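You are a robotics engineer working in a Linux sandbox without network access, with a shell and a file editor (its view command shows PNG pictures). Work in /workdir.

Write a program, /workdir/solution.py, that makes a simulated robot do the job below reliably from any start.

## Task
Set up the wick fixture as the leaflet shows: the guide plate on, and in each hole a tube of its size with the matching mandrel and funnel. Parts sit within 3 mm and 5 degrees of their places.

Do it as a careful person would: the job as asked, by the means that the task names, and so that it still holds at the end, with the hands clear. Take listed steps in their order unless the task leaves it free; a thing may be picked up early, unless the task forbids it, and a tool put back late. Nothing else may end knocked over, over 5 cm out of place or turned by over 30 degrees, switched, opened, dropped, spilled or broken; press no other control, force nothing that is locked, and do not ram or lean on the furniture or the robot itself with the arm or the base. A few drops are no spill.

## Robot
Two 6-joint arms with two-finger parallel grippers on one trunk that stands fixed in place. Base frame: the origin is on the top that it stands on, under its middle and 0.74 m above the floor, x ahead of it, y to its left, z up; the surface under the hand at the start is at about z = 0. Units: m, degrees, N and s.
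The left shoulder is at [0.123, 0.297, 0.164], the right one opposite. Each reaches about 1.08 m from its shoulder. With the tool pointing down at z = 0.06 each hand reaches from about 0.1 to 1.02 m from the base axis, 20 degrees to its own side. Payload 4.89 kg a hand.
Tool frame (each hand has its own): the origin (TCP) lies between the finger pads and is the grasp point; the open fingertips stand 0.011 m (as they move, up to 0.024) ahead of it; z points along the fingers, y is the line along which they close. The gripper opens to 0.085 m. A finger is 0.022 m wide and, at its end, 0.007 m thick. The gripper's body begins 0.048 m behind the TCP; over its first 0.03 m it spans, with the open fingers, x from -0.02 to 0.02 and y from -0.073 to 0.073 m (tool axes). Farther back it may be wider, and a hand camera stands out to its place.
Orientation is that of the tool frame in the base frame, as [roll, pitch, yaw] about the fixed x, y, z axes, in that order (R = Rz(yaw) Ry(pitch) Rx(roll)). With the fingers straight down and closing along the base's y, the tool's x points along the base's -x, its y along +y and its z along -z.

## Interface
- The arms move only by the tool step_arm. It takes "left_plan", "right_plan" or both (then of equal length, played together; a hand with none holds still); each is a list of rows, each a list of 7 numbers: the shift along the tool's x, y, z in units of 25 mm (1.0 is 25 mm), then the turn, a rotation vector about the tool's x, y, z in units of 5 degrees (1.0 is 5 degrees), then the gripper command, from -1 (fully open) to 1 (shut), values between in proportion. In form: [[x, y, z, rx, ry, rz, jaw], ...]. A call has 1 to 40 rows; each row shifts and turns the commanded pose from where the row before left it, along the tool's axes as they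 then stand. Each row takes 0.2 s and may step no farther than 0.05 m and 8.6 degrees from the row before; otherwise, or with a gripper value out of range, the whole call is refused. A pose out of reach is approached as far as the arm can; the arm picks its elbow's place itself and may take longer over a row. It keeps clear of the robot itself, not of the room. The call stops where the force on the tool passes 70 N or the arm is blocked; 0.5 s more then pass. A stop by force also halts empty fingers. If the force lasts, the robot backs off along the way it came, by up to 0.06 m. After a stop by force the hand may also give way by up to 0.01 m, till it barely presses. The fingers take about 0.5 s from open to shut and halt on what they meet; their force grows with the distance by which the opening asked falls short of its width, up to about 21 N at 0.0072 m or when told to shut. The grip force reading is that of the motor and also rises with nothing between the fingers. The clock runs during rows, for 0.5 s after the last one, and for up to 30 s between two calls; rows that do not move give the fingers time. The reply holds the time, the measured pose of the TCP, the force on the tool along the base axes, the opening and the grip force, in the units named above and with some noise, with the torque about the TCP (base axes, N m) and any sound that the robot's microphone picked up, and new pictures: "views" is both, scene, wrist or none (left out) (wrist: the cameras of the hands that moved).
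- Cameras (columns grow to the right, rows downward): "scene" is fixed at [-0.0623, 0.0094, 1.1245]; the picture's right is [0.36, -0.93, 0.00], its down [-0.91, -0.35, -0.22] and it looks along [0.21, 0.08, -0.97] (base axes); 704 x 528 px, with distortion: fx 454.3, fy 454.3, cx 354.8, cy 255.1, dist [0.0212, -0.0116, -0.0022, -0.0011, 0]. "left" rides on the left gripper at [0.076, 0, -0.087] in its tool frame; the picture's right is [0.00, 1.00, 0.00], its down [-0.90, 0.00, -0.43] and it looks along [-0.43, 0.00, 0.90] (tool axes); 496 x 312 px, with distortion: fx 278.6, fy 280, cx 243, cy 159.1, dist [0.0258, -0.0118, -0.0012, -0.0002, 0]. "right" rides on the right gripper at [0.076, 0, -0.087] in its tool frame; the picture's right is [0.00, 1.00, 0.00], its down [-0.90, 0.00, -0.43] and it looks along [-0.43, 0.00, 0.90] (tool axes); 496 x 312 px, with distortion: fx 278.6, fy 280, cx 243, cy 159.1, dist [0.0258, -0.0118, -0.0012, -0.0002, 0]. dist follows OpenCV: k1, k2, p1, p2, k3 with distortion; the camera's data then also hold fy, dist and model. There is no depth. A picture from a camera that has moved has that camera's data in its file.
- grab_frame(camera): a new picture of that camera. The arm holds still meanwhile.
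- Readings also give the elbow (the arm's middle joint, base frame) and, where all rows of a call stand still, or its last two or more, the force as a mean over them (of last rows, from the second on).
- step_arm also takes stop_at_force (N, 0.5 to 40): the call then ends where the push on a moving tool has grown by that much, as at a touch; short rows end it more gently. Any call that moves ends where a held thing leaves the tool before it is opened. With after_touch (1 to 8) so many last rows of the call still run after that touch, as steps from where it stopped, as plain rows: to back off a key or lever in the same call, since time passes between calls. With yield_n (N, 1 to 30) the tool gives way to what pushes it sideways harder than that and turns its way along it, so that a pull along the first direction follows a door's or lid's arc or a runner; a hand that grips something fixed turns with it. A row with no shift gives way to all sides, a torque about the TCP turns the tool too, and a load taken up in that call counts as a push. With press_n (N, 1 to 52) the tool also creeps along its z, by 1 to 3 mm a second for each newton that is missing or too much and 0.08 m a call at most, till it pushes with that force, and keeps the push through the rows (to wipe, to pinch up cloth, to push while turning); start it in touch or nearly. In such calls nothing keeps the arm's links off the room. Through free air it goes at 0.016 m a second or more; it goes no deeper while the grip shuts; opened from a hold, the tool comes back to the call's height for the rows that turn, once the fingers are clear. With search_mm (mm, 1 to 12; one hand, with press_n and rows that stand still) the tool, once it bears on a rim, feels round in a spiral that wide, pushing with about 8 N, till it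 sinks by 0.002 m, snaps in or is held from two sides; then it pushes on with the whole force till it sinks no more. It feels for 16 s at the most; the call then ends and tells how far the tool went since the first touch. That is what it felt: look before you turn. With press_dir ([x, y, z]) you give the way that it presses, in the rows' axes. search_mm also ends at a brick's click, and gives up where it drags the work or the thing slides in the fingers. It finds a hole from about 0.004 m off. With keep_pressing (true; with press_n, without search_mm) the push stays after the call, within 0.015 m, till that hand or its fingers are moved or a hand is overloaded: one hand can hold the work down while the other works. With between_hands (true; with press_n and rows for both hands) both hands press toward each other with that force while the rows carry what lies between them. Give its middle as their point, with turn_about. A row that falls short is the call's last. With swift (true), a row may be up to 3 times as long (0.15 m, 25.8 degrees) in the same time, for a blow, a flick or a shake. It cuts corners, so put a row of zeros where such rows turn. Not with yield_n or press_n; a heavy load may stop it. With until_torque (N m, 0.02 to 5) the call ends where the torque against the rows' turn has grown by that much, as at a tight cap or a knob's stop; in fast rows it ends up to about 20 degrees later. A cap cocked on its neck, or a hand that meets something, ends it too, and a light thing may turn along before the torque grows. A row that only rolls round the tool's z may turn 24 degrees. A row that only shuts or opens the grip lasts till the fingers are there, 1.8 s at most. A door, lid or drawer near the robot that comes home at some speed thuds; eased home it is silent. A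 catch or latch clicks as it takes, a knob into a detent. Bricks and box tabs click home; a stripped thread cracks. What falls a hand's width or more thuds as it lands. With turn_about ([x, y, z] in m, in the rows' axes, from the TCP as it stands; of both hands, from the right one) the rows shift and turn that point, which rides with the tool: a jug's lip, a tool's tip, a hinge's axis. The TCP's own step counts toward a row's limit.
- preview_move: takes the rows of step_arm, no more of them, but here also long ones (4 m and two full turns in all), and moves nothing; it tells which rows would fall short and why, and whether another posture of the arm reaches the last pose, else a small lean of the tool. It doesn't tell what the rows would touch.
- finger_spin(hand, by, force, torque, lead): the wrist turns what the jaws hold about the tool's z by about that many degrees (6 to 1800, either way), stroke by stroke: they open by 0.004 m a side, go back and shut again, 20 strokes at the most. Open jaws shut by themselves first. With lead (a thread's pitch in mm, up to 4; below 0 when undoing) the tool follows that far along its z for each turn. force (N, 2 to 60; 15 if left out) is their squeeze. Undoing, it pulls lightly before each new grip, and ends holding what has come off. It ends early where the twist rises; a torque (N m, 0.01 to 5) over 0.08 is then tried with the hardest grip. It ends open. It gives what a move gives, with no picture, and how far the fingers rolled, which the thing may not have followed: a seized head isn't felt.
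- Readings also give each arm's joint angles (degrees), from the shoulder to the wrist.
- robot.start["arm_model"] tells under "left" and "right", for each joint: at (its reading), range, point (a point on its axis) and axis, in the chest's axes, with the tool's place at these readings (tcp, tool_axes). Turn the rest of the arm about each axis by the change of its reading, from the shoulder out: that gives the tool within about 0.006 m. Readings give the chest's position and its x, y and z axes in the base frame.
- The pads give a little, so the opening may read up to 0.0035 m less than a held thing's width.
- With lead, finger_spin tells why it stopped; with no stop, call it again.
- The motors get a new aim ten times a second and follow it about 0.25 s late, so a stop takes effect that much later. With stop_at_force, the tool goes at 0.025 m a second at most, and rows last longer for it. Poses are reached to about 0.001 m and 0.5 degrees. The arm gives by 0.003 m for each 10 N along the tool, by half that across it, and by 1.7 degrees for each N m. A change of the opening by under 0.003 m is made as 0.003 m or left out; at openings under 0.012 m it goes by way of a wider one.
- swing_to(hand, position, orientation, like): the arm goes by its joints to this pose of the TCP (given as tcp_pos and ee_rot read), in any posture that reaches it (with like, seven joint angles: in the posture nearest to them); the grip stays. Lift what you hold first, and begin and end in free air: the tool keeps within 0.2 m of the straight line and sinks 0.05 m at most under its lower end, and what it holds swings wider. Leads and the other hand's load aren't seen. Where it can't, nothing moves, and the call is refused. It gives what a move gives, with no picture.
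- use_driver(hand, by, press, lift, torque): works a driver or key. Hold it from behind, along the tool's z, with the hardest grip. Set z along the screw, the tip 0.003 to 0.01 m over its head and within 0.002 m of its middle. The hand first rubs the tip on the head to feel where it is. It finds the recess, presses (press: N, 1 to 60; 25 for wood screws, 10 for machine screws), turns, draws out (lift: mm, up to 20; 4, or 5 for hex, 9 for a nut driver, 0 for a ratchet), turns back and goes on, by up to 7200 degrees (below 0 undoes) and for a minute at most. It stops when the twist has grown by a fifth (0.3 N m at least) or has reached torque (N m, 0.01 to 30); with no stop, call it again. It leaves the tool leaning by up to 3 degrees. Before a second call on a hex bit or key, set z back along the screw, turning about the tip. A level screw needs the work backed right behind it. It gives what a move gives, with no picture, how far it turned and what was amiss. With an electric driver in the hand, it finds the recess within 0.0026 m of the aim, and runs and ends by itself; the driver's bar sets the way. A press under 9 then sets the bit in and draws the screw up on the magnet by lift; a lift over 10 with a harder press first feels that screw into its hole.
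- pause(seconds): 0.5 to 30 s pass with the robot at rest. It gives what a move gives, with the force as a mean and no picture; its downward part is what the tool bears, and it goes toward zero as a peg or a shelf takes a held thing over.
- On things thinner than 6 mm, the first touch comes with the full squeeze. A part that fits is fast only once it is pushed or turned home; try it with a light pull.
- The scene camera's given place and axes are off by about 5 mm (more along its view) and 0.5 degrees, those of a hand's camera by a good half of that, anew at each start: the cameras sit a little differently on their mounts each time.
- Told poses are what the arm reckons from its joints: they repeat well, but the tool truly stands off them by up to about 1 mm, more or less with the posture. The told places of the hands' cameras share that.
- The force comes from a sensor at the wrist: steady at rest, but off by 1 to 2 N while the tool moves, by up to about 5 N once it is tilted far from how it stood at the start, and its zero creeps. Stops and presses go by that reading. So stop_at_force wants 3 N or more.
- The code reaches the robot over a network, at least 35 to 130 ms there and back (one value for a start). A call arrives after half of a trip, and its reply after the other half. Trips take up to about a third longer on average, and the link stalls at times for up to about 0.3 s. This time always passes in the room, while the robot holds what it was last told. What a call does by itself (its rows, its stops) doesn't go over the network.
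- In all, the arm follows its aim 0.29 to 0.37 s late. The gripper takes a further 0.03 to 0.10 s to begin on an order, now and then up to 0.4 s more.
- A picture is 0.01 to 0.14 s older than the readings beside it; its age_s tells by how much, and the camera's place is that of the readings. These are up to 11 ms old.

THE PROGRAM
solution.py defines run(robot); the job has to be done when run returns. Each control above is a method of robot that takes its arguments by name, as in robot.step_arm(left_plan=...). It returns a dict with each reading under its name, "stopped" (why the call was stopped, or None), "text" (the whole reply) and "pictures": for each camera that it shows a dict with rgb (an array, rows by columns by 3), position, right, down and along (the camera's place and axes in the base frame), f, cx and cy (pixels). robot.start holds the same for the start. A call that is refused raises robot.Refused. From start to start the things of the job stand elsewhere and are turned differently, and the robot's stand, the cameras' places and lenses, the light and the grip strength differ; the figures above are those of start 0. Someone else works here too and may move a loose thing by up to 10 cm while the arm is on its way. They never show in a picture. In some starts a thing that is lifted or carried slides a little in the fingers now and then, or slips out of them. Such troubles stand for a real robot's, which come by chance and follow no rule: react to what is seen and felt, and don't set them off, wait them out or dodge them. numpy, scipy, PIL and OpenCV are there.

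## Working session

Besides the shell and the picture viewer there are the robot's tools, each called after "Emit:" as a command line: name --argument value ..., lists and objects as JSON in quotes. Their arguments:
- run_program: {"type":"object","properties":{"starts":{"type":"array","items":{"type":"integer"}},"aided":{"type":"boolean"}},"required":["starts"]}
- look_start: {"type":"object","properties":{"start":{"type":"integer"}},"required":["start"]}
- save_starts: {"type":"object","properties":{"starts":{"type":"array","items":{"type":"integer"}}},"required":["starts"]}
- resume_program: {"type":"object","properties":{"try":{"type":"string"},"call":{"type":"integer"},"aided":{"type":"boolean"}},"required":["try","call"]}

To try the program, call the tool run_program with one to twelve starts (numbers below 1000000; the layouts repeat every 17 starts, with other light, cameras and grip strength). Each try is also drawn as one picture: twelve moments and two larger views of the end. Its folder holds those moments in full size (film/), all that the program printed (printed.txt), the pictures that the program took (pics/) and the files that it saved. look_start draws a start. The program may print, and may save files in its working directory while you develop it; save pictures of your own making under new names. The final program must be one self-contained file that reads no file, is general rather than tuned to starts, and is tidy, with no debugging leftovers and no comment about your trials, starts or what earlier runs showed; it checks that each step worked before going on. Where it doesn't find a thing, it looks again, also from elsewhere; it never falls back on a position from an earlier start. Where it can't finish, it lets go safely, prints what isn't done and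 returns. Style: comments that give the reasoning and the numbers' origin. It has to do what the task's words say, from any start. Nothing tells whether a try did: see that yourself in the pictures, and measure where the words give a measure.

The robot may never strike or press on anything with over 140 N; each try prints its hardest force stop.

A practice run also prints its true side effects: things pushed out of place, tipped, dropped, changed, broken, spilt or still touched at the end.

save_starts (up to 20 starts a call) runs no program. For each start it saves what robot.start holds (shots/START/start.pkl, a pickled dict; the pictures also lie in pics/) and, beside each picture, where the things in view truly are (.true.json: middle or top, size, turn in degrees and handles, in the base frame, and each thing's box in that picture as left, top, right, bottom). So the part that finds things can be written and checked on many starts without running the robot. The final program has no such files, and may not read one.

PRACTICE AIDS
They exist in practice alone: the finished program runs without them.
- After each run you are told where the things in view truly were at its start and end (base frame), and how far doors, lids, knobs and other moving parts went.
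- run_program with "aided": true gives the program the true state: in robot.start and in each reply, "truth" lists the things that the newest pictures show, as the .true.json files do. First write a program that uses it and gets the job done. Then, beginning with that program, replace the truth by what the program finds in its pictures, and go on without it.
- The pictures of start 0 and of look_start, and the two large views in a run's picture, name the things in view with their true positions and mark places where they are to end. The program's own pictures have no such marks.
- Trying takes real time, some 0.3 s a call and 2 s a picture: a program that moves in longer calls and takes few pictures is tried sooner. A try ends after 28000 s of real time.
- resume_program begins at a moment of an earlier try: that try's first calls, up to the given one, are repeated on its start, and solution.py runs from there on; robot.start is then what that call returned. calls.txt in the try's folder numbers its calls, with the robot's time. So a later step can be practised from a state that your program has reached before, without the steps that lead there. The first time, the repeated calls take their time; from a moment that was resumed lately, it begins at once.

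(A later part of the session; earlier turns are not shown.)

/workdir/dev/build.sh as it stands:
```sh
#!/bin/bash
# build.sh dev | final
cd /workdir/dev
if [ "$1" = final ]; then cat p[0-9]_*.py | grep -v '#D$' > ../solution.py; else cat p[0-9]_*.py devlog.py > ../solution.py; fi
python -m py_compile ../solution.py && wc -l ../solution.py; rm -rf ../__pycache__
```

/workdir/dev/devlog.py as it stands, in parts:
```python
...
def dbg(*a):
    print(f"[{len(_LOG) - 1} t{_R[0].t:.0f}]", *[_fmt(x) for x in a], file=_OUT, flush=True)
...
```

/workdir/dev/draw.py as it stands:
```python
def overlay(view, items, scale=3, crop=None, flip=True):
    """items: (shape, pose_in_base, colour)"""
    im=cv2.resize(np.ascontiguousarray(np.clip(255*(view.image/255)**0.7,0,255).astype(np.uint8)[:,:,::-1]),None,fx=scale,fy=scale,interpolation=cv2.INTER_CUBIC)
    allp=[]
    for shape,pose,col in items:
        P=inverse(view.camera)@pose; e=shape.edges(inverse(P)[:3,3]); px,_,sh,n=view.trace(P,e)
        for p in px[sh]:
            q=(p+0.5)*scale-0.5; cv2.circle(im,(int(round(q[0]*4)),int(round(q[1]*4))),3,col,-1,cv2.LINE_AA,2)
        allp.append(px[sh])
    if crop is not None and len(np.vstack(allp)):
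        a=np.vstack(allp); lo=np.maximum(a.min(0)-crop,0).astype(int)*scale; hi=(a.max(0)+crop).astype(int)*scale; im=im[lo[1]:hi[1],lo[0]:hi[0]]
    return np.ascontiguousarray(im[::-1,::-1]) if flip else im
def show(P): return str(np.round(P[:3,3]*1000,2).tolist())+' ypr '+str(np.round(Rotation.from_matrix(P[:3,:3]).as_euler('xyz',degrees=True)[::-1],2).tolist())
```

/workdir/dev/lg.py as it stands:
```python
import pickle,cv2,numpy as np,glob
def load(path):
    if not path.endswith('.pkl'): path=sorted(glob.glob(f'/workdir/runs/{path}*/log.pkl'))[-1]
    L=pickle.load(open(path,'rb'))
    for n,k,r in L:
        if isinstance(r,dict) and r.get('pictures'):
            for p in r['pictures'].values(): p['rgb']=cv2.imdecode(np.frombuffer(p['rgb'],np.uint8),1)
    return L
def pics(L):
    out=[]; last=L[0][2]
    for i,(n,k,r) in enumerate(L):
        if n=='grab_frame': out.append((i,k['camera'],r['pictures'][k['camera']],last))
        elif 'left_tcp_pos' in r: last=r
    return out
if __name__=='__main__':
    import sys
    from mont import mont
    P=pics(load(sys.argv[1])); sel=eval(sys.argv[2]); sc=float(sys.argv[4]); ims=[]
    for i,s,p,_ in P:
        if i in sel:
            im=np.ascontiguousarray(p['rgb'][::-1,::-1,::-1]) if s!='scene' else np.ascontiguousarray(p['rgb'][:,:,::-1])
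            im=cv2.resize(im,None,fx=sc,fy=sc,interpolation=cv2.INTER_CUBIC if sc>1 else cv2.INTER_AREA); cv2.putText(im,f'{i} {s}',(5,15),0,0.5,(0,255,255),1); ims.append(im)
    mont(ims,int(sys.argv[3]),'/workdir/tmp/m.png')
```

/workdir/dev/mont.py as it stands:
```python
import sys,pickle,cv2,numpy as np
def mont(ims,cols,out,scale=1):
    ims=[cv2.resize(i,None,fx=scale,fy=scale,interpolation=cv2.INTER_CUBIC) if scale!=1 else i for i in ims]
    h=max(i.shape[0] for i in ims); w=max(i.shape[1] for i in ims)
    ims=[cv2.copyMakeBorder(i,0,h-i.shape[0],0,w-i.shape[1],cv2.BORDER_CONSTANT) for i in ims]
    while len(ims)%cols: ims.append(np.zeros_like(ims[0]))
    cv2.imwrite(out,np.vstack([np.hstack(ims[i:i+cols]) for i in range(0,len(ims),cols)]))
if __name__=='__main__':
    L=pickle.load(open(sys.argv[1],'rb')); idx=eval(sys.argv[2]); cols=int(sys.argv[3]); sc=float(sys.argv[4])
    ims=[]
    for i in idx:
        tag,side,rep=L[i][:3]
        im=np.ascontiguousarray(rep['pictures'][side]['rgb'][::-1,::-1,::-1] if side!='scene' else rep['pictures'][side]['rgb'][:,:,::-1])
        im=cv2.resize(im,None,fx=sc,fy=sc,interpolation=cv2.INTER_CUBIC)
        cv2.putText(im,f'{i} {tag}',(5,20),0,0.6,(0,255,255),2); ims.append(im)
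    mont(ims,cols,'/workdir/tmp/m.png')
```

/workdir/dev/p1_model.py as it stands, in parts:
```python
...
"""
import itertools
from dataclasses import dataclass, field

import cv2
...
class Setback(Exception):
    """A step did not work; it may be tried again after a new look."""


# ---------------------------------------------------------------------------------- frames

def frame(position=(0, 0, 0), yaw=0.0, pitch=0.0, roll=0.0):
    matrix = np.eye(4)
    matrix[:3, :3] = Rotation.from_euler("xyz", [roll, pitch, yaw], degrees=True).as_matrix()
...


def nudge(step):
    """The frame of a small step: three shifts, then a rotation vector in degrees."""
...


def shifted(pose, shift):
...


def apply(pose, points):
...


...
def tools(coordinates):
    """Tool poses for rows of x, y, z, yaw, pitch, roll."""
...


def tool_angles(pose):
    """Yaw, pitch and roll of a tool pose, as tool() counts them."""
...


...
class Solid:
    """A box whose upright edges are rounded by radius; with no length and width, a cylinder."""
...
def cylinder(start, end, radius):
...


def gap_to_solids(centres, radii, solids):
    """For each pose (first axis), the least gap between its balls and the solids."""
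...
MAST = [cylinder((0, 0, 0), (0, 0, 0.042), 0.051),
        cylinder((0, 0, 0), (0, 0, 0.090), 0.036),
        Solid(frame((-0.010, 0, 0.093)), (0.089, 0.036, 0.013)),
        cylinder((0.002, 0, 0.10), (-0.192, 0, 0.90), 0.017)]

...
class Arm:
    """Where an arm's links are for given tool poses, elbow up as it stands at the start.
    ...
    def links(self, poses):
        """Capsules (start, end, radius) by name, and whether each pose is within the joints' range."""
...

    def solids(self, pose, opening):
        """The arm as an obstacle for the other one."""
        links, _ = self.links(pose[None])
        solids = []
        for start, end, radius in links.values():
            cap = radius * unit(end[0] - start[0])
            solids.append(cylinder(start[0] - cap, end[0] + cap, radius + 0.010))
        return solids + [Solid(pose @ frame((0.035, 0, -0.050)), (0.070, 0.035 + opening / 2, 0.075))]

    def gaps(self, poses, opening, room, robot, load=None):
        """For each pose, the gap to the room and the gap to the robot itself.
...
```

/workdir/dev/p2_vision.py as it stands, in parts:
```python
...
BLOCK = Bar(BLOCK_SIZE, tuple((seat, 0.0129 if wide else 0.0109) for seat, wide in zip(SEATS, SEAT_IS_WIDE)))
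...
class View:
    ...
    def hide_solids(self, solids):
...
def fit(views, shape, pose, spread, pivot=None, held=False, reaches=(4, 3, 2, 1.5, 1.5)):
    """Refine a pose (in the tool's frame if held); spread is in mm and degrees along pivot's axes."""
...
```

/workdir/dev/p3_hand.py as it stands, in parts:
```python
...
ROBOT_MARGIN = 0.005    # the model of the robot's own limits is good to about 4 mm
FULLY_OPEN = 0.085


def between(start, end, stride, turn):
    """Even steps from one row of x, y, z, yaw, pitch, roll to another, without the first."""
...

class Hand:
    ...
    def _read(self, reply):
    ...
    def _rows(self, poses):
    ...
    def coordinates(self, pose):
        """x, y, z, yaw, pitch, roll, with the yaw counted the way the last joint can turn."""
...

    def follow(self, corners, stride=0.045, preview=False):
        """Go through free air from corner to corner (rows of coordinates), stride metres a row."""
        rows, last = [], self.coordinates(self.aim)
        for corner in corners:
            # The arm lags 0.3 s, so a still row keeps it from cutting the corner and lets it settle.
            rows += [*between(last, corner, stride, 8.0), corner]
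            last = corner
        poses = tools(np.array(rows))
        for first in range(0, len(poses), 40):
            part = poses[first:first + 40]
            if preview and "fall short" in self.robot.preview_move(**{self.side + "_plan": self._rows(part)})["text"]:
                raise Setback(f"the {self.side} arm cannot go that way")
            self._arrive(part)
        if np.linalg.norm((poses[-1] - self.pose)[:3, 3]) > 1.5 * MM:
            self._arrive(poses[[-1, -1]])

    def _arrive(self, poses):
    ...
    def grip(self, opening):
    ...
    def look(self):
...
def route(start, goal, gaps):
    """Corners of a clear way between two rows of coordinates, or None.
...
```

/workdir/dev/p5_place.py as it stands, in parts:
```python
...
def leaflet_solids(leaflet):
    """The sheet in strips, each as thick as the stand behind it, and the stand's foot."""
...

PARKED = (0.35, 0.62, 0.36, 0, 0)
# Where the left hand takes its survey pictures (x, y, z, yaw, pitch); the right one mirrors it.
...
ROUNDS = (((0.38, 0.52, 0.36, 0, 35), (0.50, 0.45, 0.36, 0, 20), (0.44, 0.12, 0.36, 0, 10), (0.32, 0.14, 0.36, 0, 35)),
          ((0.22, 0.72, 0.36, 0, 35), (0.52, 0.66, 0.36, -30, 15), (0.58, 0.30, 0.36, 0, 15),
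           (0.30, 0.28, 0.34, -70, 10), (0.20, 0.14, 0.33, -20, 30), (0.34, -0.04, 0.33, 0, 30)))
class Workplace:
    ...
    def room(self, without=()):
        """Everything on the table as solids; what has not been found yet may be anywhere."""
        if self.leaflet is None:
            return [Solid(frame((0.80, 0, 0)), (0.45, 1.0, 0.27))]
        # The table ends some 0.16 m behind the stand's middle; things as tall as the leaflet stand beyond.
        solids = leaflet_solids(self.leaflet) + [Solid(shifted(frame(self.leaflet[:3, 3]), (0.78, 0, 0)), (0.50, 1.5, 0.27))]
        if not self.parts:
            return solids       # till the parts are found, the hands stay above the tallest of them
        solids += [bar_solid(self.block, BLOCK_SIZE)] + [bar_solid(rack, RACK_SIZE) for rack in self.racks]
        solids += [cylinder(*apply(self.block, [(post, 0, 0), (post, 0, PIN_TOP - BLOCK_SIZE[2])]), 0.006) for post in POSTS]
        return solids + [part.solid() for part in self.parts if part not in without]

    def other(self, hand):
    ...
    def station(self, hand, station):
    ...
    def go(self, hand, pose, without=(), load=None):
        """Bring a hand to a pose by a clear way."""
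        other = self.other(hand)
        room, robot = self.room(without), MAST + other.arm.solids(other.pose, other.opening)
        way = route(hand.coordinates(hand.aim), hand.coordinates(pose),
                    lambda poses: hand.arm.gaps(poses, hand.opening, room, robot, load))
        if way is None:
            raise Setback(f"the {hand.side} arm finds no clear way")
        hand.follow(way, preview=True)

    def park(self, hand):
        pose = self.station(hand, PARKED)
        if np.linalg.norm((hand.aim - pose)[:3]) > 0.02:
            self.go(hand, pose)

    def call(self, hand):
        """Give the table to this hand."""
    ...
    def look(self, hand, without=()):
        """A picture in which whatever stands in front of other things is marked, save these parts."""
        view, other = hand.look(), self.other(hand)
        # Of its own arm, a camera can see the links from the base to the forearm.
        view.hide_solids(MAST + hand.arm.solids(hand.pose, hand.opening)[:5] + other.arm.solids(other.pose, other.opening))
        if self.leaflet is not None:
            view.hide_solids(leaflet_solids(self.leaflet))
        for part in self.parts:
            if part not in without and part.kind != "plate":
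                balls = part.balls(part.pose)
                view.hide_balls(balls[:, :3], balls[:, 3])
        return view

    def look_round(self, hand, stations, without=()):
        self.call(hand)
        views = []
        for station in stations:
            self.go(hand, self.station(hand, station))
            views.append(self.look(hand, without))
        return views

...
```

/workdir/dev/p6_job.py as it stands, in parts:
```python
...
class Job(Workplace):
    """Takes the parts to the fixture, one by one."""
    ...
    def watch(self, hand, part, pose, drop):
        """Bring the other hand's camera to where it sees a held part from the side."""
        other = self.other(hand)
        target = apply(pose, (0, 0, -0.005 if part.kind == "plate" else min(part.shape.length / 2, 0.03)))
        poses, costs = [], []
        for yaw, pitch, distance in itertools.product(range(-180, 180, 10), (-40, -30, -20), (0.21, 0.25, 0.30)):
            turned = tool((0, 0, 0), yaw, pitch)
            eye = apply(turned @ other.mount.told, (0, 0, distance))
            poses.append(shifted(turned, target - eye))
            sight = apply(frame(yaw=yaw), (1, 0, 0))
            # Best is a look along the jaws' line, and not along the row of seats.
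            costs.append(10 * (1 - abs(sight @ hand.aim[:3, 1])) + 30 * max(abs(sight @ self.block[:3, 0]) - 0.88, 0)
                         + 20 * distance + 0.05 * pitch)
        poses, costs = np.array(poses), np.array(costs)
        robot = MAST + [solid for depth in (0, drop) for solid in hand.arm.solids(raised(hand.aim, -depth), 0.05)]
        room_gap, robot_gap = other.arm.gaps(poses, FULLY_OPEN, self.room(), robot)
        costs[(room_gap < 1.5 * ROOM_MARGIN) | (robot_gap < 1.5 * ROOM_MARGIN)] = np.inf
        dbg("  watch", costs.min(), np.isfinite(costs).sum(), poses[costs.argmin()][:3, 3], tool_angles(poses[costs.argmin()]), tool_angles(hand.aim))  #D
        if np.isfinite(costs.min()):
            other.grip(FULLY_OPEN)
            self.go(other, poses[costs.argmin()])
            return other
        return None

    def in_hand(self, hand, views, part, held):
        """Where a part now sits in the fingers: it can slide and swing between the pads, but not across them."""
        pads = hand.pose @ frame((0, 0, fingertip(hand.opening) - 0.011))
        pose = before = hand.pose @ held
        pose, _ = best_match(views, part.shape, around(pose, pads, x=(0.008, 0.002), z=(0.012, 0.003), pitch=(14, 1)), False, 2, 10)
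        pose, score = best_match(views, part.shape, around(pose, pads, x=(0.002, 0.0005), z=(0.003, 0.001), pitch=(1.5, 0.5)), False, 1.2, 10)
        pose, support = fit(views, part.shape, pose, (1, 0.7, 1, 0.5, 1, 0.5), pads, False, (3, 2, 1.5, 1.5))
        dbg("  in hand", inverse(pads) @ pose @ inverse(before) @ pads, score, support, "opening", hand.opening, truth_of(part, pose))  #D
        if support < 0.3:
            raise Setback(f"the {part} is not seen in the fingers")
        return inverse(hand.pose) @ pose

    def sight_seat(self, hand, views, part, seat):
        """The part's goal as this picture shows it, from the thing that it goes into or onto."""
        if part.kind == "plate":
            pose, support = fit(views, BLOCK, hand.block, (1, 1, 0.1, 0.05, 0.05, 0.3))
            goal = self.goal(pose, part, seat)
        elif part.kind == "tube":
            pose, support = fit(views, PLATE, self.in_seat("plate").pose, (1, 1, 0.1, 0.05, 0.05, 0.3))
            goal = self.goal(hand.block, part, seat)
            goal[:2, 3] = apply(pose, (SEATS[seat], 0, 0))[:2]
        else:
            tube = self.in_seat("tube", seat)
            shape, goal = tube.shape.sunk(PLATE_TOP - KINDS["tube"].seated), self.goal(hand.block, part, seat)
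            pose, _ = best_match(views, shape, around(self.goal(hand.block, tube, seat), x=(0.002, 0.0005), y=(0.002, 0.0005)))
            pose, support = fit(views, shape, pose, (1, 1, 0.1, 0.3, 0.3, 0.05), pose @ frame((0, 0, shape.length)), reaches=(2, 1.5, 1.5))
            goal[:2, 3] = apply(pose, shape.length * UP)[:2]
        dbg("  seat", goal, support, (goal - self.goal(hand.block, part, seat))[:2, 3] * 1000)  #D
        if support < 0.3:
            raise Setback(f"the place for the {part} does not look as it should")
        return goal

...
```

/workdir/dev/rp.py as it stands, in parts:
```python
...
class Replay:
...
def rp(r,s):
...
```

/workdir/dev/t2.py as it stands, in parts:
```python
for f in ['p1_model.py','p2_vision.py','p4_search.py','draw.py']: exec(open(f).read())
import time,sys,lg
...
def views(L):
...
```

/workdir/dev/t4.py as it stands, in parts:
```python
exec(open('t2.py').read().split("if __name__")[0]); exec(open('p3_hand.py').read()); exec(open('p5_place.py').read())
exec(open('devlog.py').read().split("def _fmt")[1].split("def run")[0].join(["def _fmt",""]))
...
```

```bash
cd /workdir; tail -8 runs/014_start36/debug.txt | cut -c1-200; for s in 35 41 44 45; do echo == $s; grep -v -E "^  |Traceback|^$" runs/014_start$s/debug.txt | tail -7 | cut -c1-200; done; grep "in solution\|line" runs/014_start4[45]/debug.txt | cut -c1-120
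```

```text
[80 t86]   closed T[guide [0.9,1.2,0.2] tilt 0 yaw 77.0]
[82 t88]   lifted T[guide [0.7,0.7,-0.0] tilt 0 yaw 77.0]
[85 t90]   arrived T[guide [0.4,1.3,-0.1] tilt 0 yaw 90.0] 0.0361
[86 t90]   prior T[guide [0.4,1.3,-0.1] tilt 0 yaw 90.0]
[86 t90]   in hand [-0.1,-0.1,-1.1][0.1,-0.1,0.0] 0.8152 0.9514 opening 0.0361 T[guide [0.5,1.1,1.0] tilt 0 yaw 90.0]
[86 t90]   seat [240.6,21.0,72.2][89.5,-0.0,-0.0] 0 [-0.0,0.0]
[86 t90] SETBACK the place for the guide plate does not look as it should [(0.0361, array([0.2403, 0.0184, 0.1342])), (0.0851, array([ 0.3493, -0.6205,  0.3603]))]
[87 t90]    now T[guide [0.4,1.3,-0.1] tilt 0 yaw 90.0]
== 35
[447 t606] gripped 0.0272 [0.1,-1.2,0.6] [0.0991,-0.0583,0.24]
[448 t606]   closed T[narrow [0.7,0.3,0.0] tilt 0 yaw -135.0]
[450 t607]   lifted T[narrow [0.4,0.3,0.2] tilt 0 yaw -135.0]
[453 t611]   arrived T[narrow [0.0,0.3,-0.4] tilt 0 yaw -90.0] 0.0272
[453 t611]   watch 3 60 [0.242,0.0489,0.2672] [-30.0,-40.0,0.0] [59.8672,15.1601,-0.03]
[455 t612] SETBACK the left arm cannot go that way [(0.0852, array([0.35  , 0.6202, 0.3604])), (0.0272, array([ 0.3417, -0.0037,  0.2084]))]
[456 t612]    now T[narrow [0.0,0.3,-0.4] tilt 0 yaw -90.0]
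== 41
[207 t288] gripped 0.0104 [-0.3,0.2,0.5] [0.6549,-0.4614,-0.4865]
[208 t288]   closed T[narrow [0.7,-0.5,-0.0] tilt 0 yaw -90.0]
[210 t290]   lifted T[narrow [0.4,-0.8,0.6] tilt 0 yaw -90.0]
[213 t294]   arrived T[narrow [-0.0,-1.2,-0.0] tilt 0 yaw -135.0] 0.0104
[213 t294]   watch 3.033 84 [0.267,-0.0449,0.2073] [50.0,-40.0,0.0] [-44.6658,0.129,0.1596]
[215 t295] SETBACK the right arm cannot go that way [(0.0104, array([0.3404, 0.0412, 0.1985])), (0.0853, array([ 0.3488, -0.6205,  0.3599]))]
[216 t295]    now T[narrow [-0.0,-1.2,-0.0] tilt 0 yaw -135.0]
== 44
[30 t28] leaflet [481.0,107.0,0.0][0.0,0.0,0.0] 0.7175
[30 t28] block [338.0,116.0,30.0][90.0,-0.0,0.0] 0.6185
[48 t48] calibrated left 6 [339.6,120.7,30.3][90.0,-0.0,0.0] 0.9744 [-1.5,-0.3,6.0][0.2,0.0,-0.3]
[59 t61] survey setback the right arm cannot go that way
[63 t67] STOPPED stopped in row 7 (right hand): the force on the tool passed its limit at 77 N (the readings are from after the stop); the commanded pose is now the measured one
<run_path>.Setback: the right arm was held up on its way
== 45
[158 t190] check wide tube [-0.0,0.4,-0.0][-0.0,0.2,-0.0] 0.8214 T[wide [-0.5,-0.6,0.2] tilt 1 yaw -180.0]
[158 t190] plan wide tube left 0.8904 [0.3486,0.3745,0.112] [45.0,0.0,0.0]
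[159 t190] SETBACK the right arm cannot go that way [(0.0299, array([0.2921, 0.0029, 0.1802])), (0.0853, array([ 0.218 , -0.0816,  0.2099]))]
[160 t190]    now T[wide [-1.4,2.5,0.0] tilt 0 yaw -90.0]
<run_path>.Setback: the right arm cannot go that way
During handling of the above exception, another exception occurred:
<run_path>.Setback: the right arm cannot go that way
runs/014_start44/debug.txt:  File "solution.py", line 1415, in run
runs/014_start44/debug.txt:  File "solution.py", line 1345, in run
runs/014_start44/debug.txt:  File "solution.py", line 994, in survey
runs/014_start44/debug.txt:  File "solution.py", line 980, in look_round
runs/014_start44/debug.txt:  File "solution.py", line 952, in go
runs/014_start44/debug.txt:  File "solution.py", line 643, in follow
runs/014_start44/debug.txt:  File "solution.py", line 653, in _arrive
runs/014_start45/debug.txt:  File "solution.py", line 1349, in run
runs/014_start45/debug.txt:  File "solution.py", line 1253, in pick
runs/014_start45/debug.txt:  File "solution.py", line 961, in call
runs/014_start45/debug.txt:  File "solution.py", line 957, in park
runs/014_start45/debug.txt:  File "solution.py", line 952, in go
runs/014_start45/debug.txt:  File "solution.py", line 642, in follow
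runs/014_start45/debug.txt:  File "solution.py", line 1415, in run
runs/014_start45/debug.txt:  File "solution.py", line 1361, in run
runs/014_start45/debug.txt:  File "solution.py", line 977, in look_round
runs/014_start45/debug.txt:  File "solution.py", line 961, in call
runs/014_start45/debug.txt:  File "solution.py", line 957, in park
runs/014_start45/debug.txt:  File "solution.py", line 952, in go
runs/014_start45/debug.txt:  File "solution.py", line 642, in follow
```

```bash
cd /workdir/dev; python - <<'E'
import lg,numpy as np
for run,rng in (('014_start35',[455]),('014_start41',[215]),('014_start45',[159]),('014_start44',range(54,64))):
  L=lg.load(run); print(run)
  for i in rng:
    n,k,r=L[i]
    kk={a:(b if not isinstance(b,list) else (len(b), np.round(np.sum(b,0),1).tolist())) for a,b in k.items()}
    print(i,n,kk)
    if 'right_tcp_pos' in r: print('    ',r['right_tcp_pos'],r['right_ee_rot'],r['right_joint angles'],r['right_wrist_force'],'L',r['left_tcp_pos'])
    if n=='preview_move': print('    ',r['text'][:600])
E
```

```text
014_start35
455 preview_move {'left_plan': (18, [1.5, -23.0, 3.9, 2.0, -8.0, 5.5, -18.0])}
     left hand would fall short: row 6, 7, 8, 9, 10 (row 6: the arm would meet the robot's body; short by 0.043 m and 4.0 degrees; another posture of the arm reaches the last pose)
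014_start41
215 preview_move {'right_plan': (15, [-3.2, 21.7, 8.5, -3.4, -8.0, -9.2, -15.0])}
     right hand would fall short: row 6, 7 (row 6: the arm would meet the robot's body; short by 0.024 m and 3.0 degrees; another posture of the arm reaches the last pose)
014_start45
159 preview_move {'right_plan': (16, [0.1, -21.4, -7.4, 3.6, 8.0, 9.1, -16.0])}
     right hand would fall short: row 7, 8, 9, 10, 11, 12, 14, 15 (row 7: the arm would meet the robot's body; short by 0.01 m and 1.0 degrees; another posture of the arm reaches the last pose)
014_start44
54 step_arm {'right_plan': (2, [0.0, -0.1, -0.0, -0.0, -0.0, 0.0, -2.0])}
     [0.4472, 0.1159, 0.1859] [-180.0, -35.1, -180.0] [35.2, 38.6, 0.0, 60.5, 69.3, 70.6, 30.0] [0.3, 0.4, -0.5] L [0.35, 0.6193, 0.3601]
55 grab_frame {'camera': 'right'}
56 preview_move {'right_plan': (9, [3.5, -1.6, 1.6, -3.0, -7.0, 9.4, -9.0])}
     every row is in reach
57 step_arm {'right_plan': (9, [3.5, -1.6, 1.6, -3.0, -7.0, 9.4, -9.0])}
     [0.3386, 0.1158, 0.1807] [179.7, -0.1, 129.9] [49.7, 17.0, 0.0, 95.2, 112.5, 89.9, 99.8] [0.6, 0.2, -0.4] L [0.3499, 0.6194, 0.3601]
58 grab_frame {'camera': 'right'}
59 preview_move {'right_plan': (8, [2.1, -1.3, -1.9, -1.7, -4.0, -9.8, -8.0])}
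     right hand would fall short: row 7 (row 7: the arm would meet the other arm; short by 0.007 m and 5.0 degrees; no clear posture reaches the last pose from here; it does with the tool turned by [-10.0, 11.0, -4.0] degrees about the base axes)
60 preview_move {'right_plan': (21, [-8.0, -31.1, -8.4, 3.0, 7.0, -9.4, -21.0])}
     every row is in reach
61 step_arm {'right_plan': (21, [-8.0, -31.1, -8.4, 3.0, 7.0, -9.4, -21.0])}
     [0.2203, -0.7202, 0.3601] [179.8, -35.1, -179.9] [-63.5, -11.5, 0.0, 100.3, 71.3, 120.9, -58.6] [0.4, 1.2, -0.8] L [0.3501, 0.6192, 0.3601]
62 grab_frame {'camera': 'right'}
63 preview_move {'right_plan': (8, [-10.8, -0.3, -5.4, 2.5, -4.0, -5.4, -8.0])}
     every row is in reach
```

View /workdir/runs/014_start44/film.png

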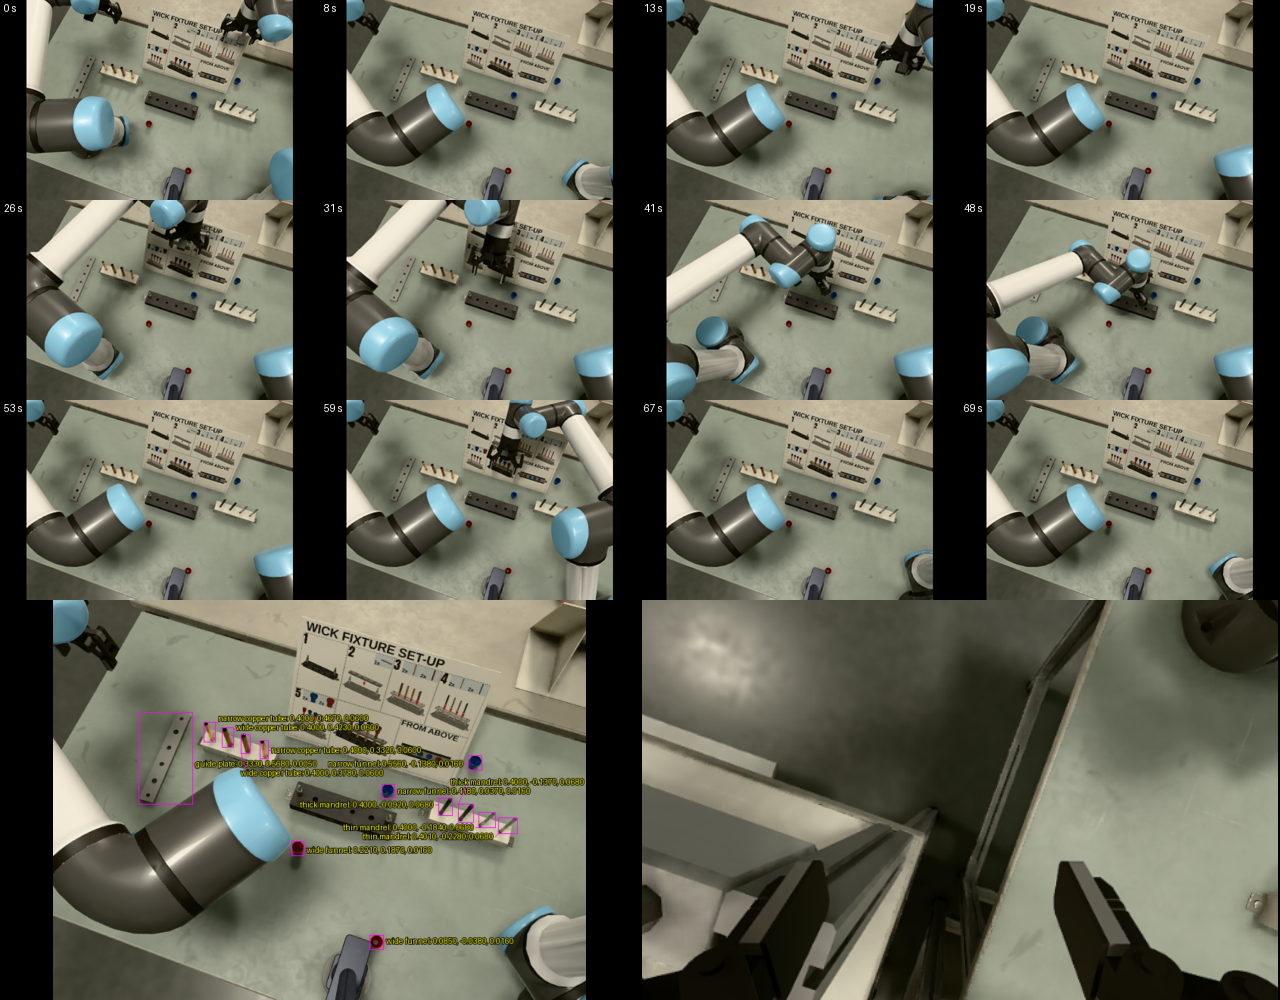

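```bash
cd /workdir/dev; python - <<'E'
import lg,numpy as np
L=lg.load('014_start44')
print(L[64][2]['text'][:900] if len(L)>64 else '')
print([ (i,n) for i,(n,k,r) in enumerate(L) if n=='grab_frame'])
E
python lg.py 014_start44 "[6,9,62]" 3 0.85; ls ../shots ../runs/014_start44 ../runs/014_start44/film
```

```text
time_s: 69.3
left_tcp_pos: [0.3497, 0.6195, 0.3601]
left_ee_rot: [179.9, 0.1, -179.8]
left_wrist_force: [0.0, -0.2, 0.4]
left_wrist_torque: [0.04, -0.03, 0.0]
left_gripper_width: 0.0852
left_finger_force: 0.0
left_joint angles: [-56.9, -22.8, 0.0, 106.0, 83.4, 89.9, -56.8]
left_elbow: [-0.0241, 0.2781, 0.556]
right_tcp_pos: [0.4283, -0.6799, 0.3611]
right_ee_rot: [-179.7, -23.1, -160.7]
right_wrist_force: [-1.3, 0.9, 1.6]
right_wrist_torque: [-0.12, 0.18, -0.12]
right_gripper_width: 0.0808
right_finger_force: 0.1
right_joint angles: [-41.7, 0.4, 0.0, 87.4, 76.4, 110.2, -59.0]
right_elbow: [0.0669, -0.4171, 0.5892]
right joints allow a turn about the tool's z of: [230.0, -110.0]
chest position: [0.0003, -0.0001, 0.164]
chest axes: [[1.0, 0.0003, 0.0], [-0.0003, 1.0, 0.0], [0.0, 0.0, 1.0]]
stops so far: 1, the hardest at 77 N
stopped in row 7 (right hand): the force on the tool passed its 
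[(7, 'grab_frame'), (10, 'grab_frame'), (13, 'grab_frame'), (16, 'grab_frame'), (21, 'grab_frame'), (24, 'grab_frame'), (27, 'grab_frame'), (30, 'grab_frame'), (33, 'grab_frame'), (36, 'grab_frame'), (39, 'grab_frame'), (42, 'grab_frame'), (45, 'grab_frame'), (48, 'grab_frame'), (55, 'grab_frame'), (58, 'grab_frame'), (62, 'grab_frame')]
../runs/014_start44:
calls.txt
debug.txt
film
film.png
log.pkl
pics
printed.txt
solution.py

../runs/014_start44/film:
00_0s.png
01_8s.png
02_13s.png
03_19s.png
04_26s.png
05_31s.png
06_41s.png
07_48s.png
08_53s.png
09_59s.png
10_67s.png
11_69s.png

../shots:
0
1
10
11
12
13
14
15
16
2
3
4
5
6
7
8
9
```

```bash
cd /workdir/dev; python - <<'E'
import cv2,glob,numpy as np
from mont import mont
ims=[]
for s in range(17):
    f=glob.glob(f'/workdir/shots/{s}/pics/*scene.png')
    if not f: continue
    im=cv2.resize(cv2.imread(f[0]),None,fx=0.42,fy=0.42,interpolation=cv2.INTER_AREA); cv2.putText(im,str(s),(5,15),0,0.6,(0,255,255),2); ims.append(im)
mont(ims,5,'/workdir/tmp/m2.png')
E
```

```text
(no output)
```

View /workdir/tmp/m2.png

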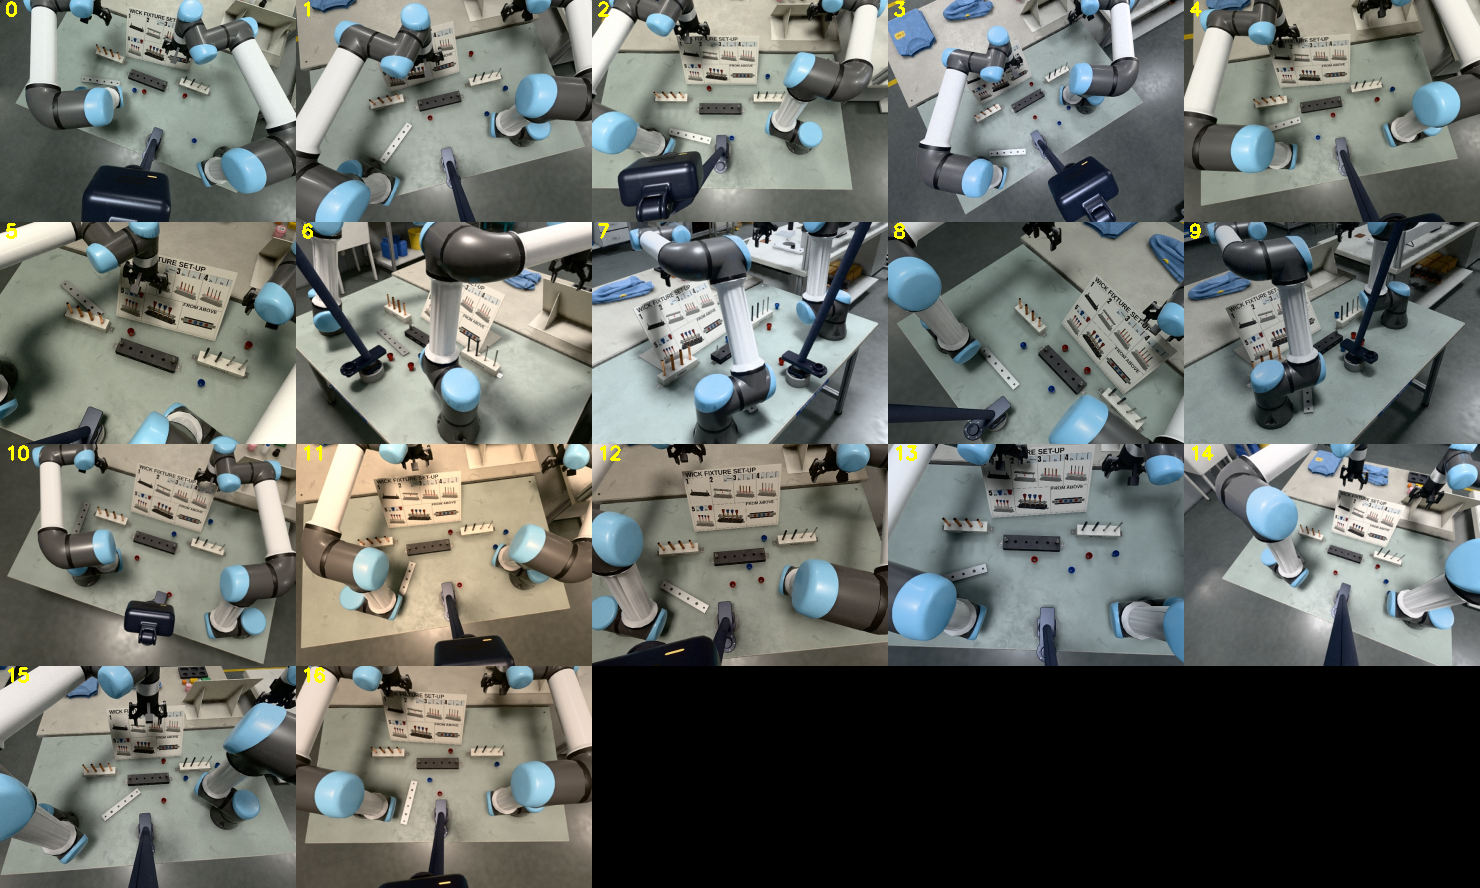

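```bash
cd /workdir/dev; python lg.py 014_start44 "[7,10,62,21,24]" 3 0.9; python - <<'E'
import lg
L=lg.load('014_start44')
for i,s,p,last in lg.pics(L):
    if i in (7,10,62,21,24): print(i,s,last[s+'_tcp_pos'],last[s+'_ee_rot'])
E
```

```text
7 right [0.3795, -0.52, 0.3599] [179.9, -35.0, -179.8]
10 right [0.4999, -0.4503, 0.3602] [-180.0, -20.1, 179.9]
21 left [0.3798, 0.5194, 0.3601] [179.8, -35.1, 179.9]
24 left [0.4998, 0.4504, 0.3603] [-179.9, -19.9, 180.0]
62 right [0.2203, -0.7202, 0.3601] [179.8, -35.1, -179.9]
```

View /workdir/tmp/m.png

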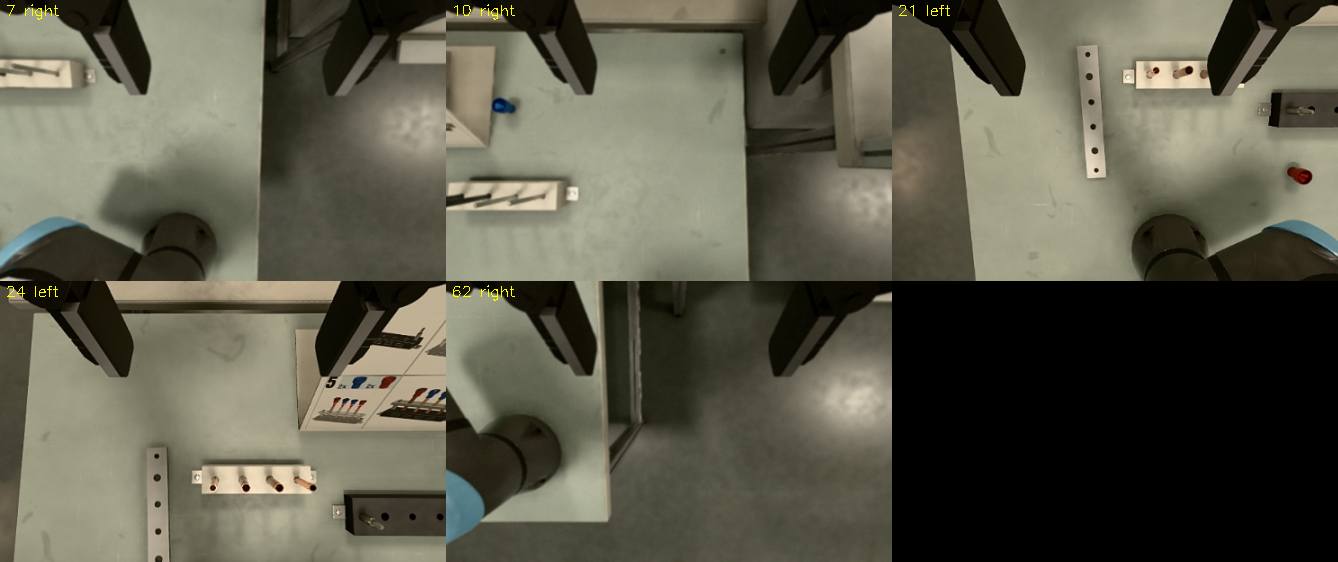

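```bash
cd /workdir/dev; cat > t5.py <<'E'
exec(open('/workdir/dev/rp.py').read())
def segdist(a,b,c,d):
    P=np.linspace(a,b,15); Q=np.linspace(c,d,15); return np.linalg.norm(P[:,None]-Q[None],axis=-1).min()
for run,i in (('014_start35',455),('014_start41',215),('014_start45',159),('014_start44',59)):
    L=lg.load(run); job=Job(Replay(L)); last=[r for _,_,r in L[:i] if 'left_tcp_pos' in r][-1]
    for h in job.hands: h._read(last)
    k=L[i][1]; side=list(k)[0].split('_')[0]; h=job.hands[side=='right']; o=job.other(h)
    P=[];p=h.pose
    for r in k[side+'_plan']:
        p=p@nudge(np.r_[np.array(r[:3])*.025,np.array(r[3:6])*5]); P.append(p)
    P=np.array(P); links,within=h.arm.links(P)
    print(run,L[i][2]['text'][:90],h.arm.base)
    g=h.arm.gaps(P,h.opening,[],MAST+o.arm.solids(o.pose,o.opening))[1]
    for r in range(3,min(12,len(P))):
        names=list(links); out=[]
        for a in range(len(names)):
            for b in range(a+2,len(names)):
                A,B=links[names[a]],links[names[b]]
                if (names[a],names[b]) in (('base','upper'),('upper','fore'),('wrist 1','wrist 3'),('fore','wrist 2')): continue
                out.append((segdist(A[0][r],A[1][r],B[0][r],B[1][r])-A[2]-B[2],names[a],names[b]))
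        for n in names:
            A=links[n]; c=np.linspace(A[0][r],A[1][r],10)[None]; out.append((gap_to_solids(c,A[2],MAST)[0],n,'mast'))
        out.sort()
        print(' row',r+1,np.round(P[r][:3,3],2),np.round(tool_angles(P[r])),round(g[r]*1000),[(round(d*1000),a,b) for d,a,b in out[:3]], 'fore_end',np.round(links['fore'][1][r],2))
E
python t5.py
```

```text
014_start35 left hand would fall short: row 6, 7, 8, 9, 10 (row 6: the arm would meet the robot's body [0.06 0.42 0.  ]
 row 4 [0.32 0.44 0.36] [ -9. -12.   0.] 26 [(26, 'elbow', 'mast'), (33, 'upper', 'mast'), (72, 'fore', 'wrist 3')] fore_end [0.1  0.46 0.59]
 row 5 [0.31 0.4  0.36] [-11. -16.   0.] 5 [(5, 'elbow', 'mast'), (17, 'upper', 'mast'), (71, 'fore', 'wrist 3')] fore_end [0.09 0.44 0.58]
 row 6 [0.3  0.36 0.36] [-14. -19.   0.] 36 [(36, 'elbow', 'mast'), (50, 'upper', 'mast'), (71, 'fore', 'wrist 3')] fore_end [0.07 0.42 0.57]
 row 7 [0.29 0.31 0.36] [-16. -22.   0.] 119 [(71, 'fore', 'wrist 3'), (119, 'elbow', 'mast'), (128, 'upper', 'mast')] fore_end [0.07 0.42 0.56]
 row 8 [0.28 0.27 0.36] [-18. -25.   0.] 142 [(72, 'fore', 'wrist 3'), (172, 'shoulder', 'mast'), (195, 'upper', 'mast')] fore_end [0.08 0.42 0.54]
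 row 9 [0.28 0.22 0.36] [-21. -28.   0.] 115 [(73, 'fore', 'wrist 3'), (174, 'shoulder', 'mast'), (200, 'upper', 'mast')] fore_end [0.1  0.4  0.53]
 row 10 [0.27 0.18 0.36] [-23. -31.   0.] 89 [(74, 'fore', 'wrist 3'), (186, 'shoulder', 'mast'), (198, 'base', 'fore')] fore_end [0.13 0.38 0.52]
 row 11 [0.26 0.14 0.36] [-25. -34.   0.] 71 [(73, 'fore', 'wrist 3'), (197, 'base', 'fore'), (202, 'upper', 'wrist 2')] fore_end [0.15 0.35 0.51]
 row 12 [0.25 0.09 0.36] [-28. -37.   0.] 62 [(72, 'fore', 'wrist 3'), (199, 'base', 'fore'), (204, 'upper', 'wrist 2')] fore_end [0.16 0.31 0.5 ]
014_start41 right hand would fall short: row 6, 7 (row 6: the arm would meet the robot's body; short b [ 0.06 -0.42  0.  ]
 row 4 [ 0.32 -0.46  0.32] [ 14. -11.   0.] 33 [(33, 'elbow', 'mast'), (40, 'upper', 'mast'), (72, 'fore', 'wrist 3')] fore_end [ 0.12 -0.48  0.54]
 row 5 [ 0.32 -0.42  0.31] [ 18. -14.   0.] 8 [(8, 'elbow', 'mast'), (19, 'upper', 'mast'), (71, 'fore', 'wrist 3')] fore_end [ 0.1  -0.45  0.53]
 row 6 [ 0.31 -0.37  0.29] [ 21. -17.   0.] 18 [(18, 'elbow', 'mast'), (32, 'upper', 'mast'), (71, 'fore', 'wrist 3')] fore_end [ 0.09 -0.44  0.51]
 row 7 [ 0.31 -0.33  0.28] [ 25. -20.   0.] 69 [(69, 'elbow', 'mast'), (70, 'fore', 'wrist 3'), (82, 'upper', 'mast')] fore_end [ 0.08 -0.43  0.49]
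 row 8 [ 0.3  -0.29  0.27] [ 29. -23.   0.] 95 [(70, 'fore', 'wrist 3'), (140, 'elbow', 'mast'), (142, 'upper', 'mast')] fore_end [ 0.08 -0.42  0.47]
 row 9 [ 0.3  -0.25  0.26] [ 32. -26.   0.] 88 [(70, 'fore', 'wrist 3'), (137, 'base', 'fore'), (142, 'base', 'wrist 1')] fore_end [ 0.09 -0.42  0.45]
 row 10 [ 0.29 -0.21  0.25] [ 36. -29.   0.] 89 [(71, 'fore', 'wrist 3'), (119, 'base', 'fore'), (122, 'base', 'wrist 1')] fore_end [ 0.11 -0.41  0.42]
 row 11 [ 0.28 -0.17  0.24] [ 39. -31.   0.] 86 [(71, 'fore', 'wrist 3'), (105, 'base', 'fore'), (106, 'base', 'wrist 1')] fore_end [ 0.13 -0.39  0.4 ]
 row 12 [ 0.28 -0.13  0.23] [ 43. -34.   0.] 76 [(72, 'fore', 'wrist 3'), (95, 'base', 'fore'), (96, 'base', 'wrist 1')] fore_end [ 0.15 -0.37  0.38]
014_start45 right hand would fall short: row 7, 8, 9, 10, 11, 12, 14, 15 (row 7: the arm would meet th [ 0.06 -0.42  0.  ]
 row 4 [ 0.26 -0.24  0.27] [ 33. -28.   0.] 78 [(70, 'fore', 'wrist 3'), (142, 'base', 'fore'), (146, 'shoulder', 'wrist 3')] fore_end [ 0.06 -0.41  0.45]
 row 5 [ 0.28 -0.28  0.29] [ 29. -25.   0.] 93 [(70, 'fore', 'wrist 3'), (137, 'upper', 'mast'), (143, 'elbow', 'mast')] fore_end [ 0.05 -0.41  0.48]
 row 6 [ 0.29 -0.32  0.31] [ 25. -22.   0.] 64 [(64, 'elbow', 'mast'), (70, 'fore', 'wrist 3'), (76, 'upper', 'mast')] fore_end [ 0.06 -0.41  0.51]
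 row 7 [ 0.3  -0.36  0.32] [ 21. -19.   0.] 16 [(16, 'elbow', 'mast'), (30, 'upper', 'mast'), (71, 'fore', 'wrist 3')] fore_end [ 0.07 -0.42  0.54]
 row 8 [ 0.31 -0.4   0.34] [ 16. -15.   0.] 6 [(6, 'elbow', 'mast'), (18, 'upper', 'mast'), (71, 'fore', 'wrist 3')] fore_end [ 0.09 -0.44  0.56]
 row 9 [ 0.32 -0.44  0.36] [ 12. -12.   0.] 29 [(29, 'elbow', 'mast'), (38, 'upper', 'mast'), (72, 'fore', 'wrist 3')] fore_end [ 0.11 -0.46  0.58]
 row 10 [ 0.34 -0.48  0.37] [ 8. -9.  0.] 67 [(67, 'elbow', 'mast'), (73, 'fore', 'wrist 3'), (74, 'upper', 'mast')] fore_end [ 0.14 -0.49  0.6 ]
 row 11 [ 0.35 -0.52  0.39] [ 4. -6.  0.] 110 [(73, 'fore', 'wrist 3'), (110, 'elbow', 'mast'), (116, 'upper', 'mast')] fore_end [ 0.16 -0.53  0.62]
 row 12 [ 0.36 -0.56  0.41] [-0. -3.  0.] 157 [(74, 'fore', 'wrist 3'), (157, 'elbow', 'mast'), (162, 'upper', 'mast')] fore_end [ 0.18 -0.56  0.64]
014_start44 right hand would fall short: row 7 (row 7: the arm would meet the other arm; short by 0.00 [ 0.06 -0.42  0.  ]
 row 4 [0.3  0.12 0.2 ] [-22. -11.   0.] 68 [(72, 'fore', 'wrist 3'), (196, 'elbow', 'mast'), (208, 'upper', 'mast')] fore_end [ 0.31 -0.02  0.44]
 row 5 [0.29 0.12 0.21] [-14. -14.   0.] 51 [(71, 'fore', 'wrist 3'), (189, 'wrist 2', 'mast'), (196, 'wrist 1', 'mast')] fore_end [ 0.29 -0.02  0.43]
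 row 6 [0.28 0.12 0.21] [ -7. -17.   0.] 34 [(70, 'fore', 'wrist 3'), (169, 'wrist 2', 'mast'), (176, 'wrist 1', 'mast')] fore_end [ 0.27 -0.02  0.43]
 row 7 [0.27 0.12 0.22] [ -0. -20.   0.] 22 [(69, 'fore', 'wrist 3'), (149, 'wrist 2', 'mast'), (155, 'wrist 1', 'mast')] fore_end [ 0.25 -0.03  0.43]
 row 8 [0.27 0.12 0.22] [ -0. -20.   0.] 22 [(69, 'fore', 'wrist 3'), (149, 'wrist 2', 'mast'), (155, 'wrist 1', 'mast')] fore_end [ 0.25 -0.03  0.43]
```

```bash
cd /workdir/dev; python - <<'E'
p=open('p1_model.py').read()
p=p.replace("cylinder((0.002, 0, 0.10), (-0.192, 0, 0.90), 0.017)]","cylinder((0.002, 0, 0.10), (-0.038, 0, 0.26), 0.017),\n        cylinder((-0.038, 0, 0.26), (-0.192, 0, 0.90), 0.045)]")
p=p.replace("def solids(self, pose, opening):","def solids(self, pose, opening, margin=0.035):").replace("radius + 0.010))","radius + margin))")
open('p1_model.py','w').write(p)
p=open('p3_hand.py').read()
old=p[p.index("    def follow("):p.index("        if np.linalg.norm((poses[-1] - self.pose)")]
new='''    def _way(self, corners, stride):
        rows, last = [], self.coordinates(self.aim)
        for corner in corners:
            # The arm lags 0.3 s, so a still row keeps it from cutting the corner and lets it settle.
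            rows += [*between(last, corner, stride, 8.0), corner]
            last = corner
        return tools(np.array(rows))

    def can_follow(self, corners):
        poses = self._way(corners, STRIDE)
        poses = poses[::-int(np.ceil(len(poses) / 40))][::-1]
        return "fall short" not in self.robot.preview_move(**{self.side + "_plan": self._rows(poses)})["text"]

    def follow(self, corners, stride=STRIDE):
        """Go through free air from corner to corner (rows of coordinates), stride metres a row."""
        poses = self._way(corners, stride)
        for first in range(0, len(poses), 40):
            self._arrive(poses[first:first + 40])
'''
p=p.replace(old,new).replace("FULLY_OPEN = 0.085\n","FULLY_OPEN = 0.085\nSTRIDE = 0.045          # a row may step 0.05 m\n")
open('p3_hand.py','w').write(p)
p=open('p5_place.py').read()
p=p.replace("PARKED = (0.35, 0.62, 0.36, 0, 0)","PARKED = (0.44, 0.50, 0.36, 0, 0)")
p=p.replace("((0.22, 0.72, 0.36, 0, 35), (0.52, 0.66, 0.36, -30, 15),","((0.30, 0.58, 0.36, -20, 35), (0.56, 0.52, 0.36, 0, 15),")
old=p[p.index("        if self.leaflet is None:\n            return [Solid"):p.index("        if not self.parts:")]
new='''        # The table is 1.2 m wide with the fixture in its middle, and furniture stands 0.2 m off its end.
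        middle, half = (0.0, 0.68) if self.block is None else (self.block[1, 3], 0.77)
        solids = [Solid(frame((0.9, middle + side * (half + 0.5), 0)), (0.65, 0.5, 0.55)) for side in (-1, 1)]
        if self.leaflet is None:
            return solids + [Solid(frame((0.80, 0, 0)), (0.45, 1.0, 0.27))]
        # It ends some 0.16 m behind the stand's middle; things as tall as the leaflet stand beyond.
        solids += leaflet_solids(self.leaflet) + [Solid(shifted(frame(self.leaflet[:3, 3]), (0.78, 0, 0)), (0.50, 1.5, 0.27))]
'''
p=p.replace(old,new)
old=p[p.index("        way = route(hand.coordinates(hand.aim)"):p.index("    def park(")]
new='''        # The robot has the last word on how near it may come to itself; if it objects, keep farther off.
        for slack in (0.0, 0.025, 0.05):
            way = route(hand.coordinates(hand.aim), hand.coordinates(pose),
                        lambda poses: hand.arm.gaps(poses, hand.opening, room, robot, load) - np.array([[0], [slack]]))
            if way is not None and hand.can_follow(way):
                return hand.follow(way)
            dbg("   no way", hand.side, slack, way is None)  #D
        raise NoWay(f"the {hand.side} arm finds no clear way")

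'''
p=p.replace(old,new)
p=p.replace("hand.arm.solids(hand.pose, hand.opening)[:5] + other.arm.solids(other.pose, other.opening))","hand.arm.solids(hand.pose, hand.opening, 0.01)[:5]\n                         + other.arm.solids(other.pose, other.opening, 0.01))")
p=p.replace("view.hide_solids(MAST + hand","view.hide_solids(MAST[:4] + hand")
p=p.replace('''            self.go(hand, self.station(hand, station))
            views.append(self.look(hand, without))
''','''            with suppress(NoWay):
                self.go(hand, self.station(hand, station))
                views.append(self.look(hand, without))
''')
p=p.replace('''            self.go(hand, pose)
            views.append(self.look(hand))
''','''            with suppress(NoWay):
                self.go(hand, pose)
                views.append(self.look(hand))
''')
open('p5_place.py','w').write(p)
p=open('p1_model.py').read()
p=p.replace("import itertools\n","import itertools\nfrom contextlib import suppress\n")
p=p.replace('''after a new look."""
''','''after a new look."""


class NoWay(Setback):
    """An arm cannot get to a pose, and has not moved."""
''')
open('p1_model.py','w').write(p)
p=open('p6_job.py').read()
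old=p[p.index("        if np.isfinite(costs.min()):"):p.index("    def in_hand(")]
new='''        other.grip(FULLY_OPEN)
        for index in np.argsort(costs)[:min(12, np.isfinite(costs).sum()):4]:
            with suppress(NoWay):
                self.go(other, poses[index])
                return other
        return None

'''
p=p.replace(old,new)
p=p.replace('''            pose, support = fit(views, BLOCK, hand.block, (1, 1, 0.1, 0.05, 0.05, 0.3))
            goal = self.goal(pose, part, seat)
        elif part.kind == "tube":''','''            return self.goal(hand.block, part, seat)
        if part.kind == "tube":''')
p=p.replace("+ 20 * distance + 0.05 * pitch)","+ 20 * distance + 0.05 * pitch\n                         + 30 * max(0.25 - np.linalg.norm((apply(poses[-1], (0, 0, -Arm.REACH_BACK)) - other.arm.base)[:2]), 0))")
open('p6_job.py','w').write(p)
E
./build.sh dev
```

```text
1442 ../solution.py
```

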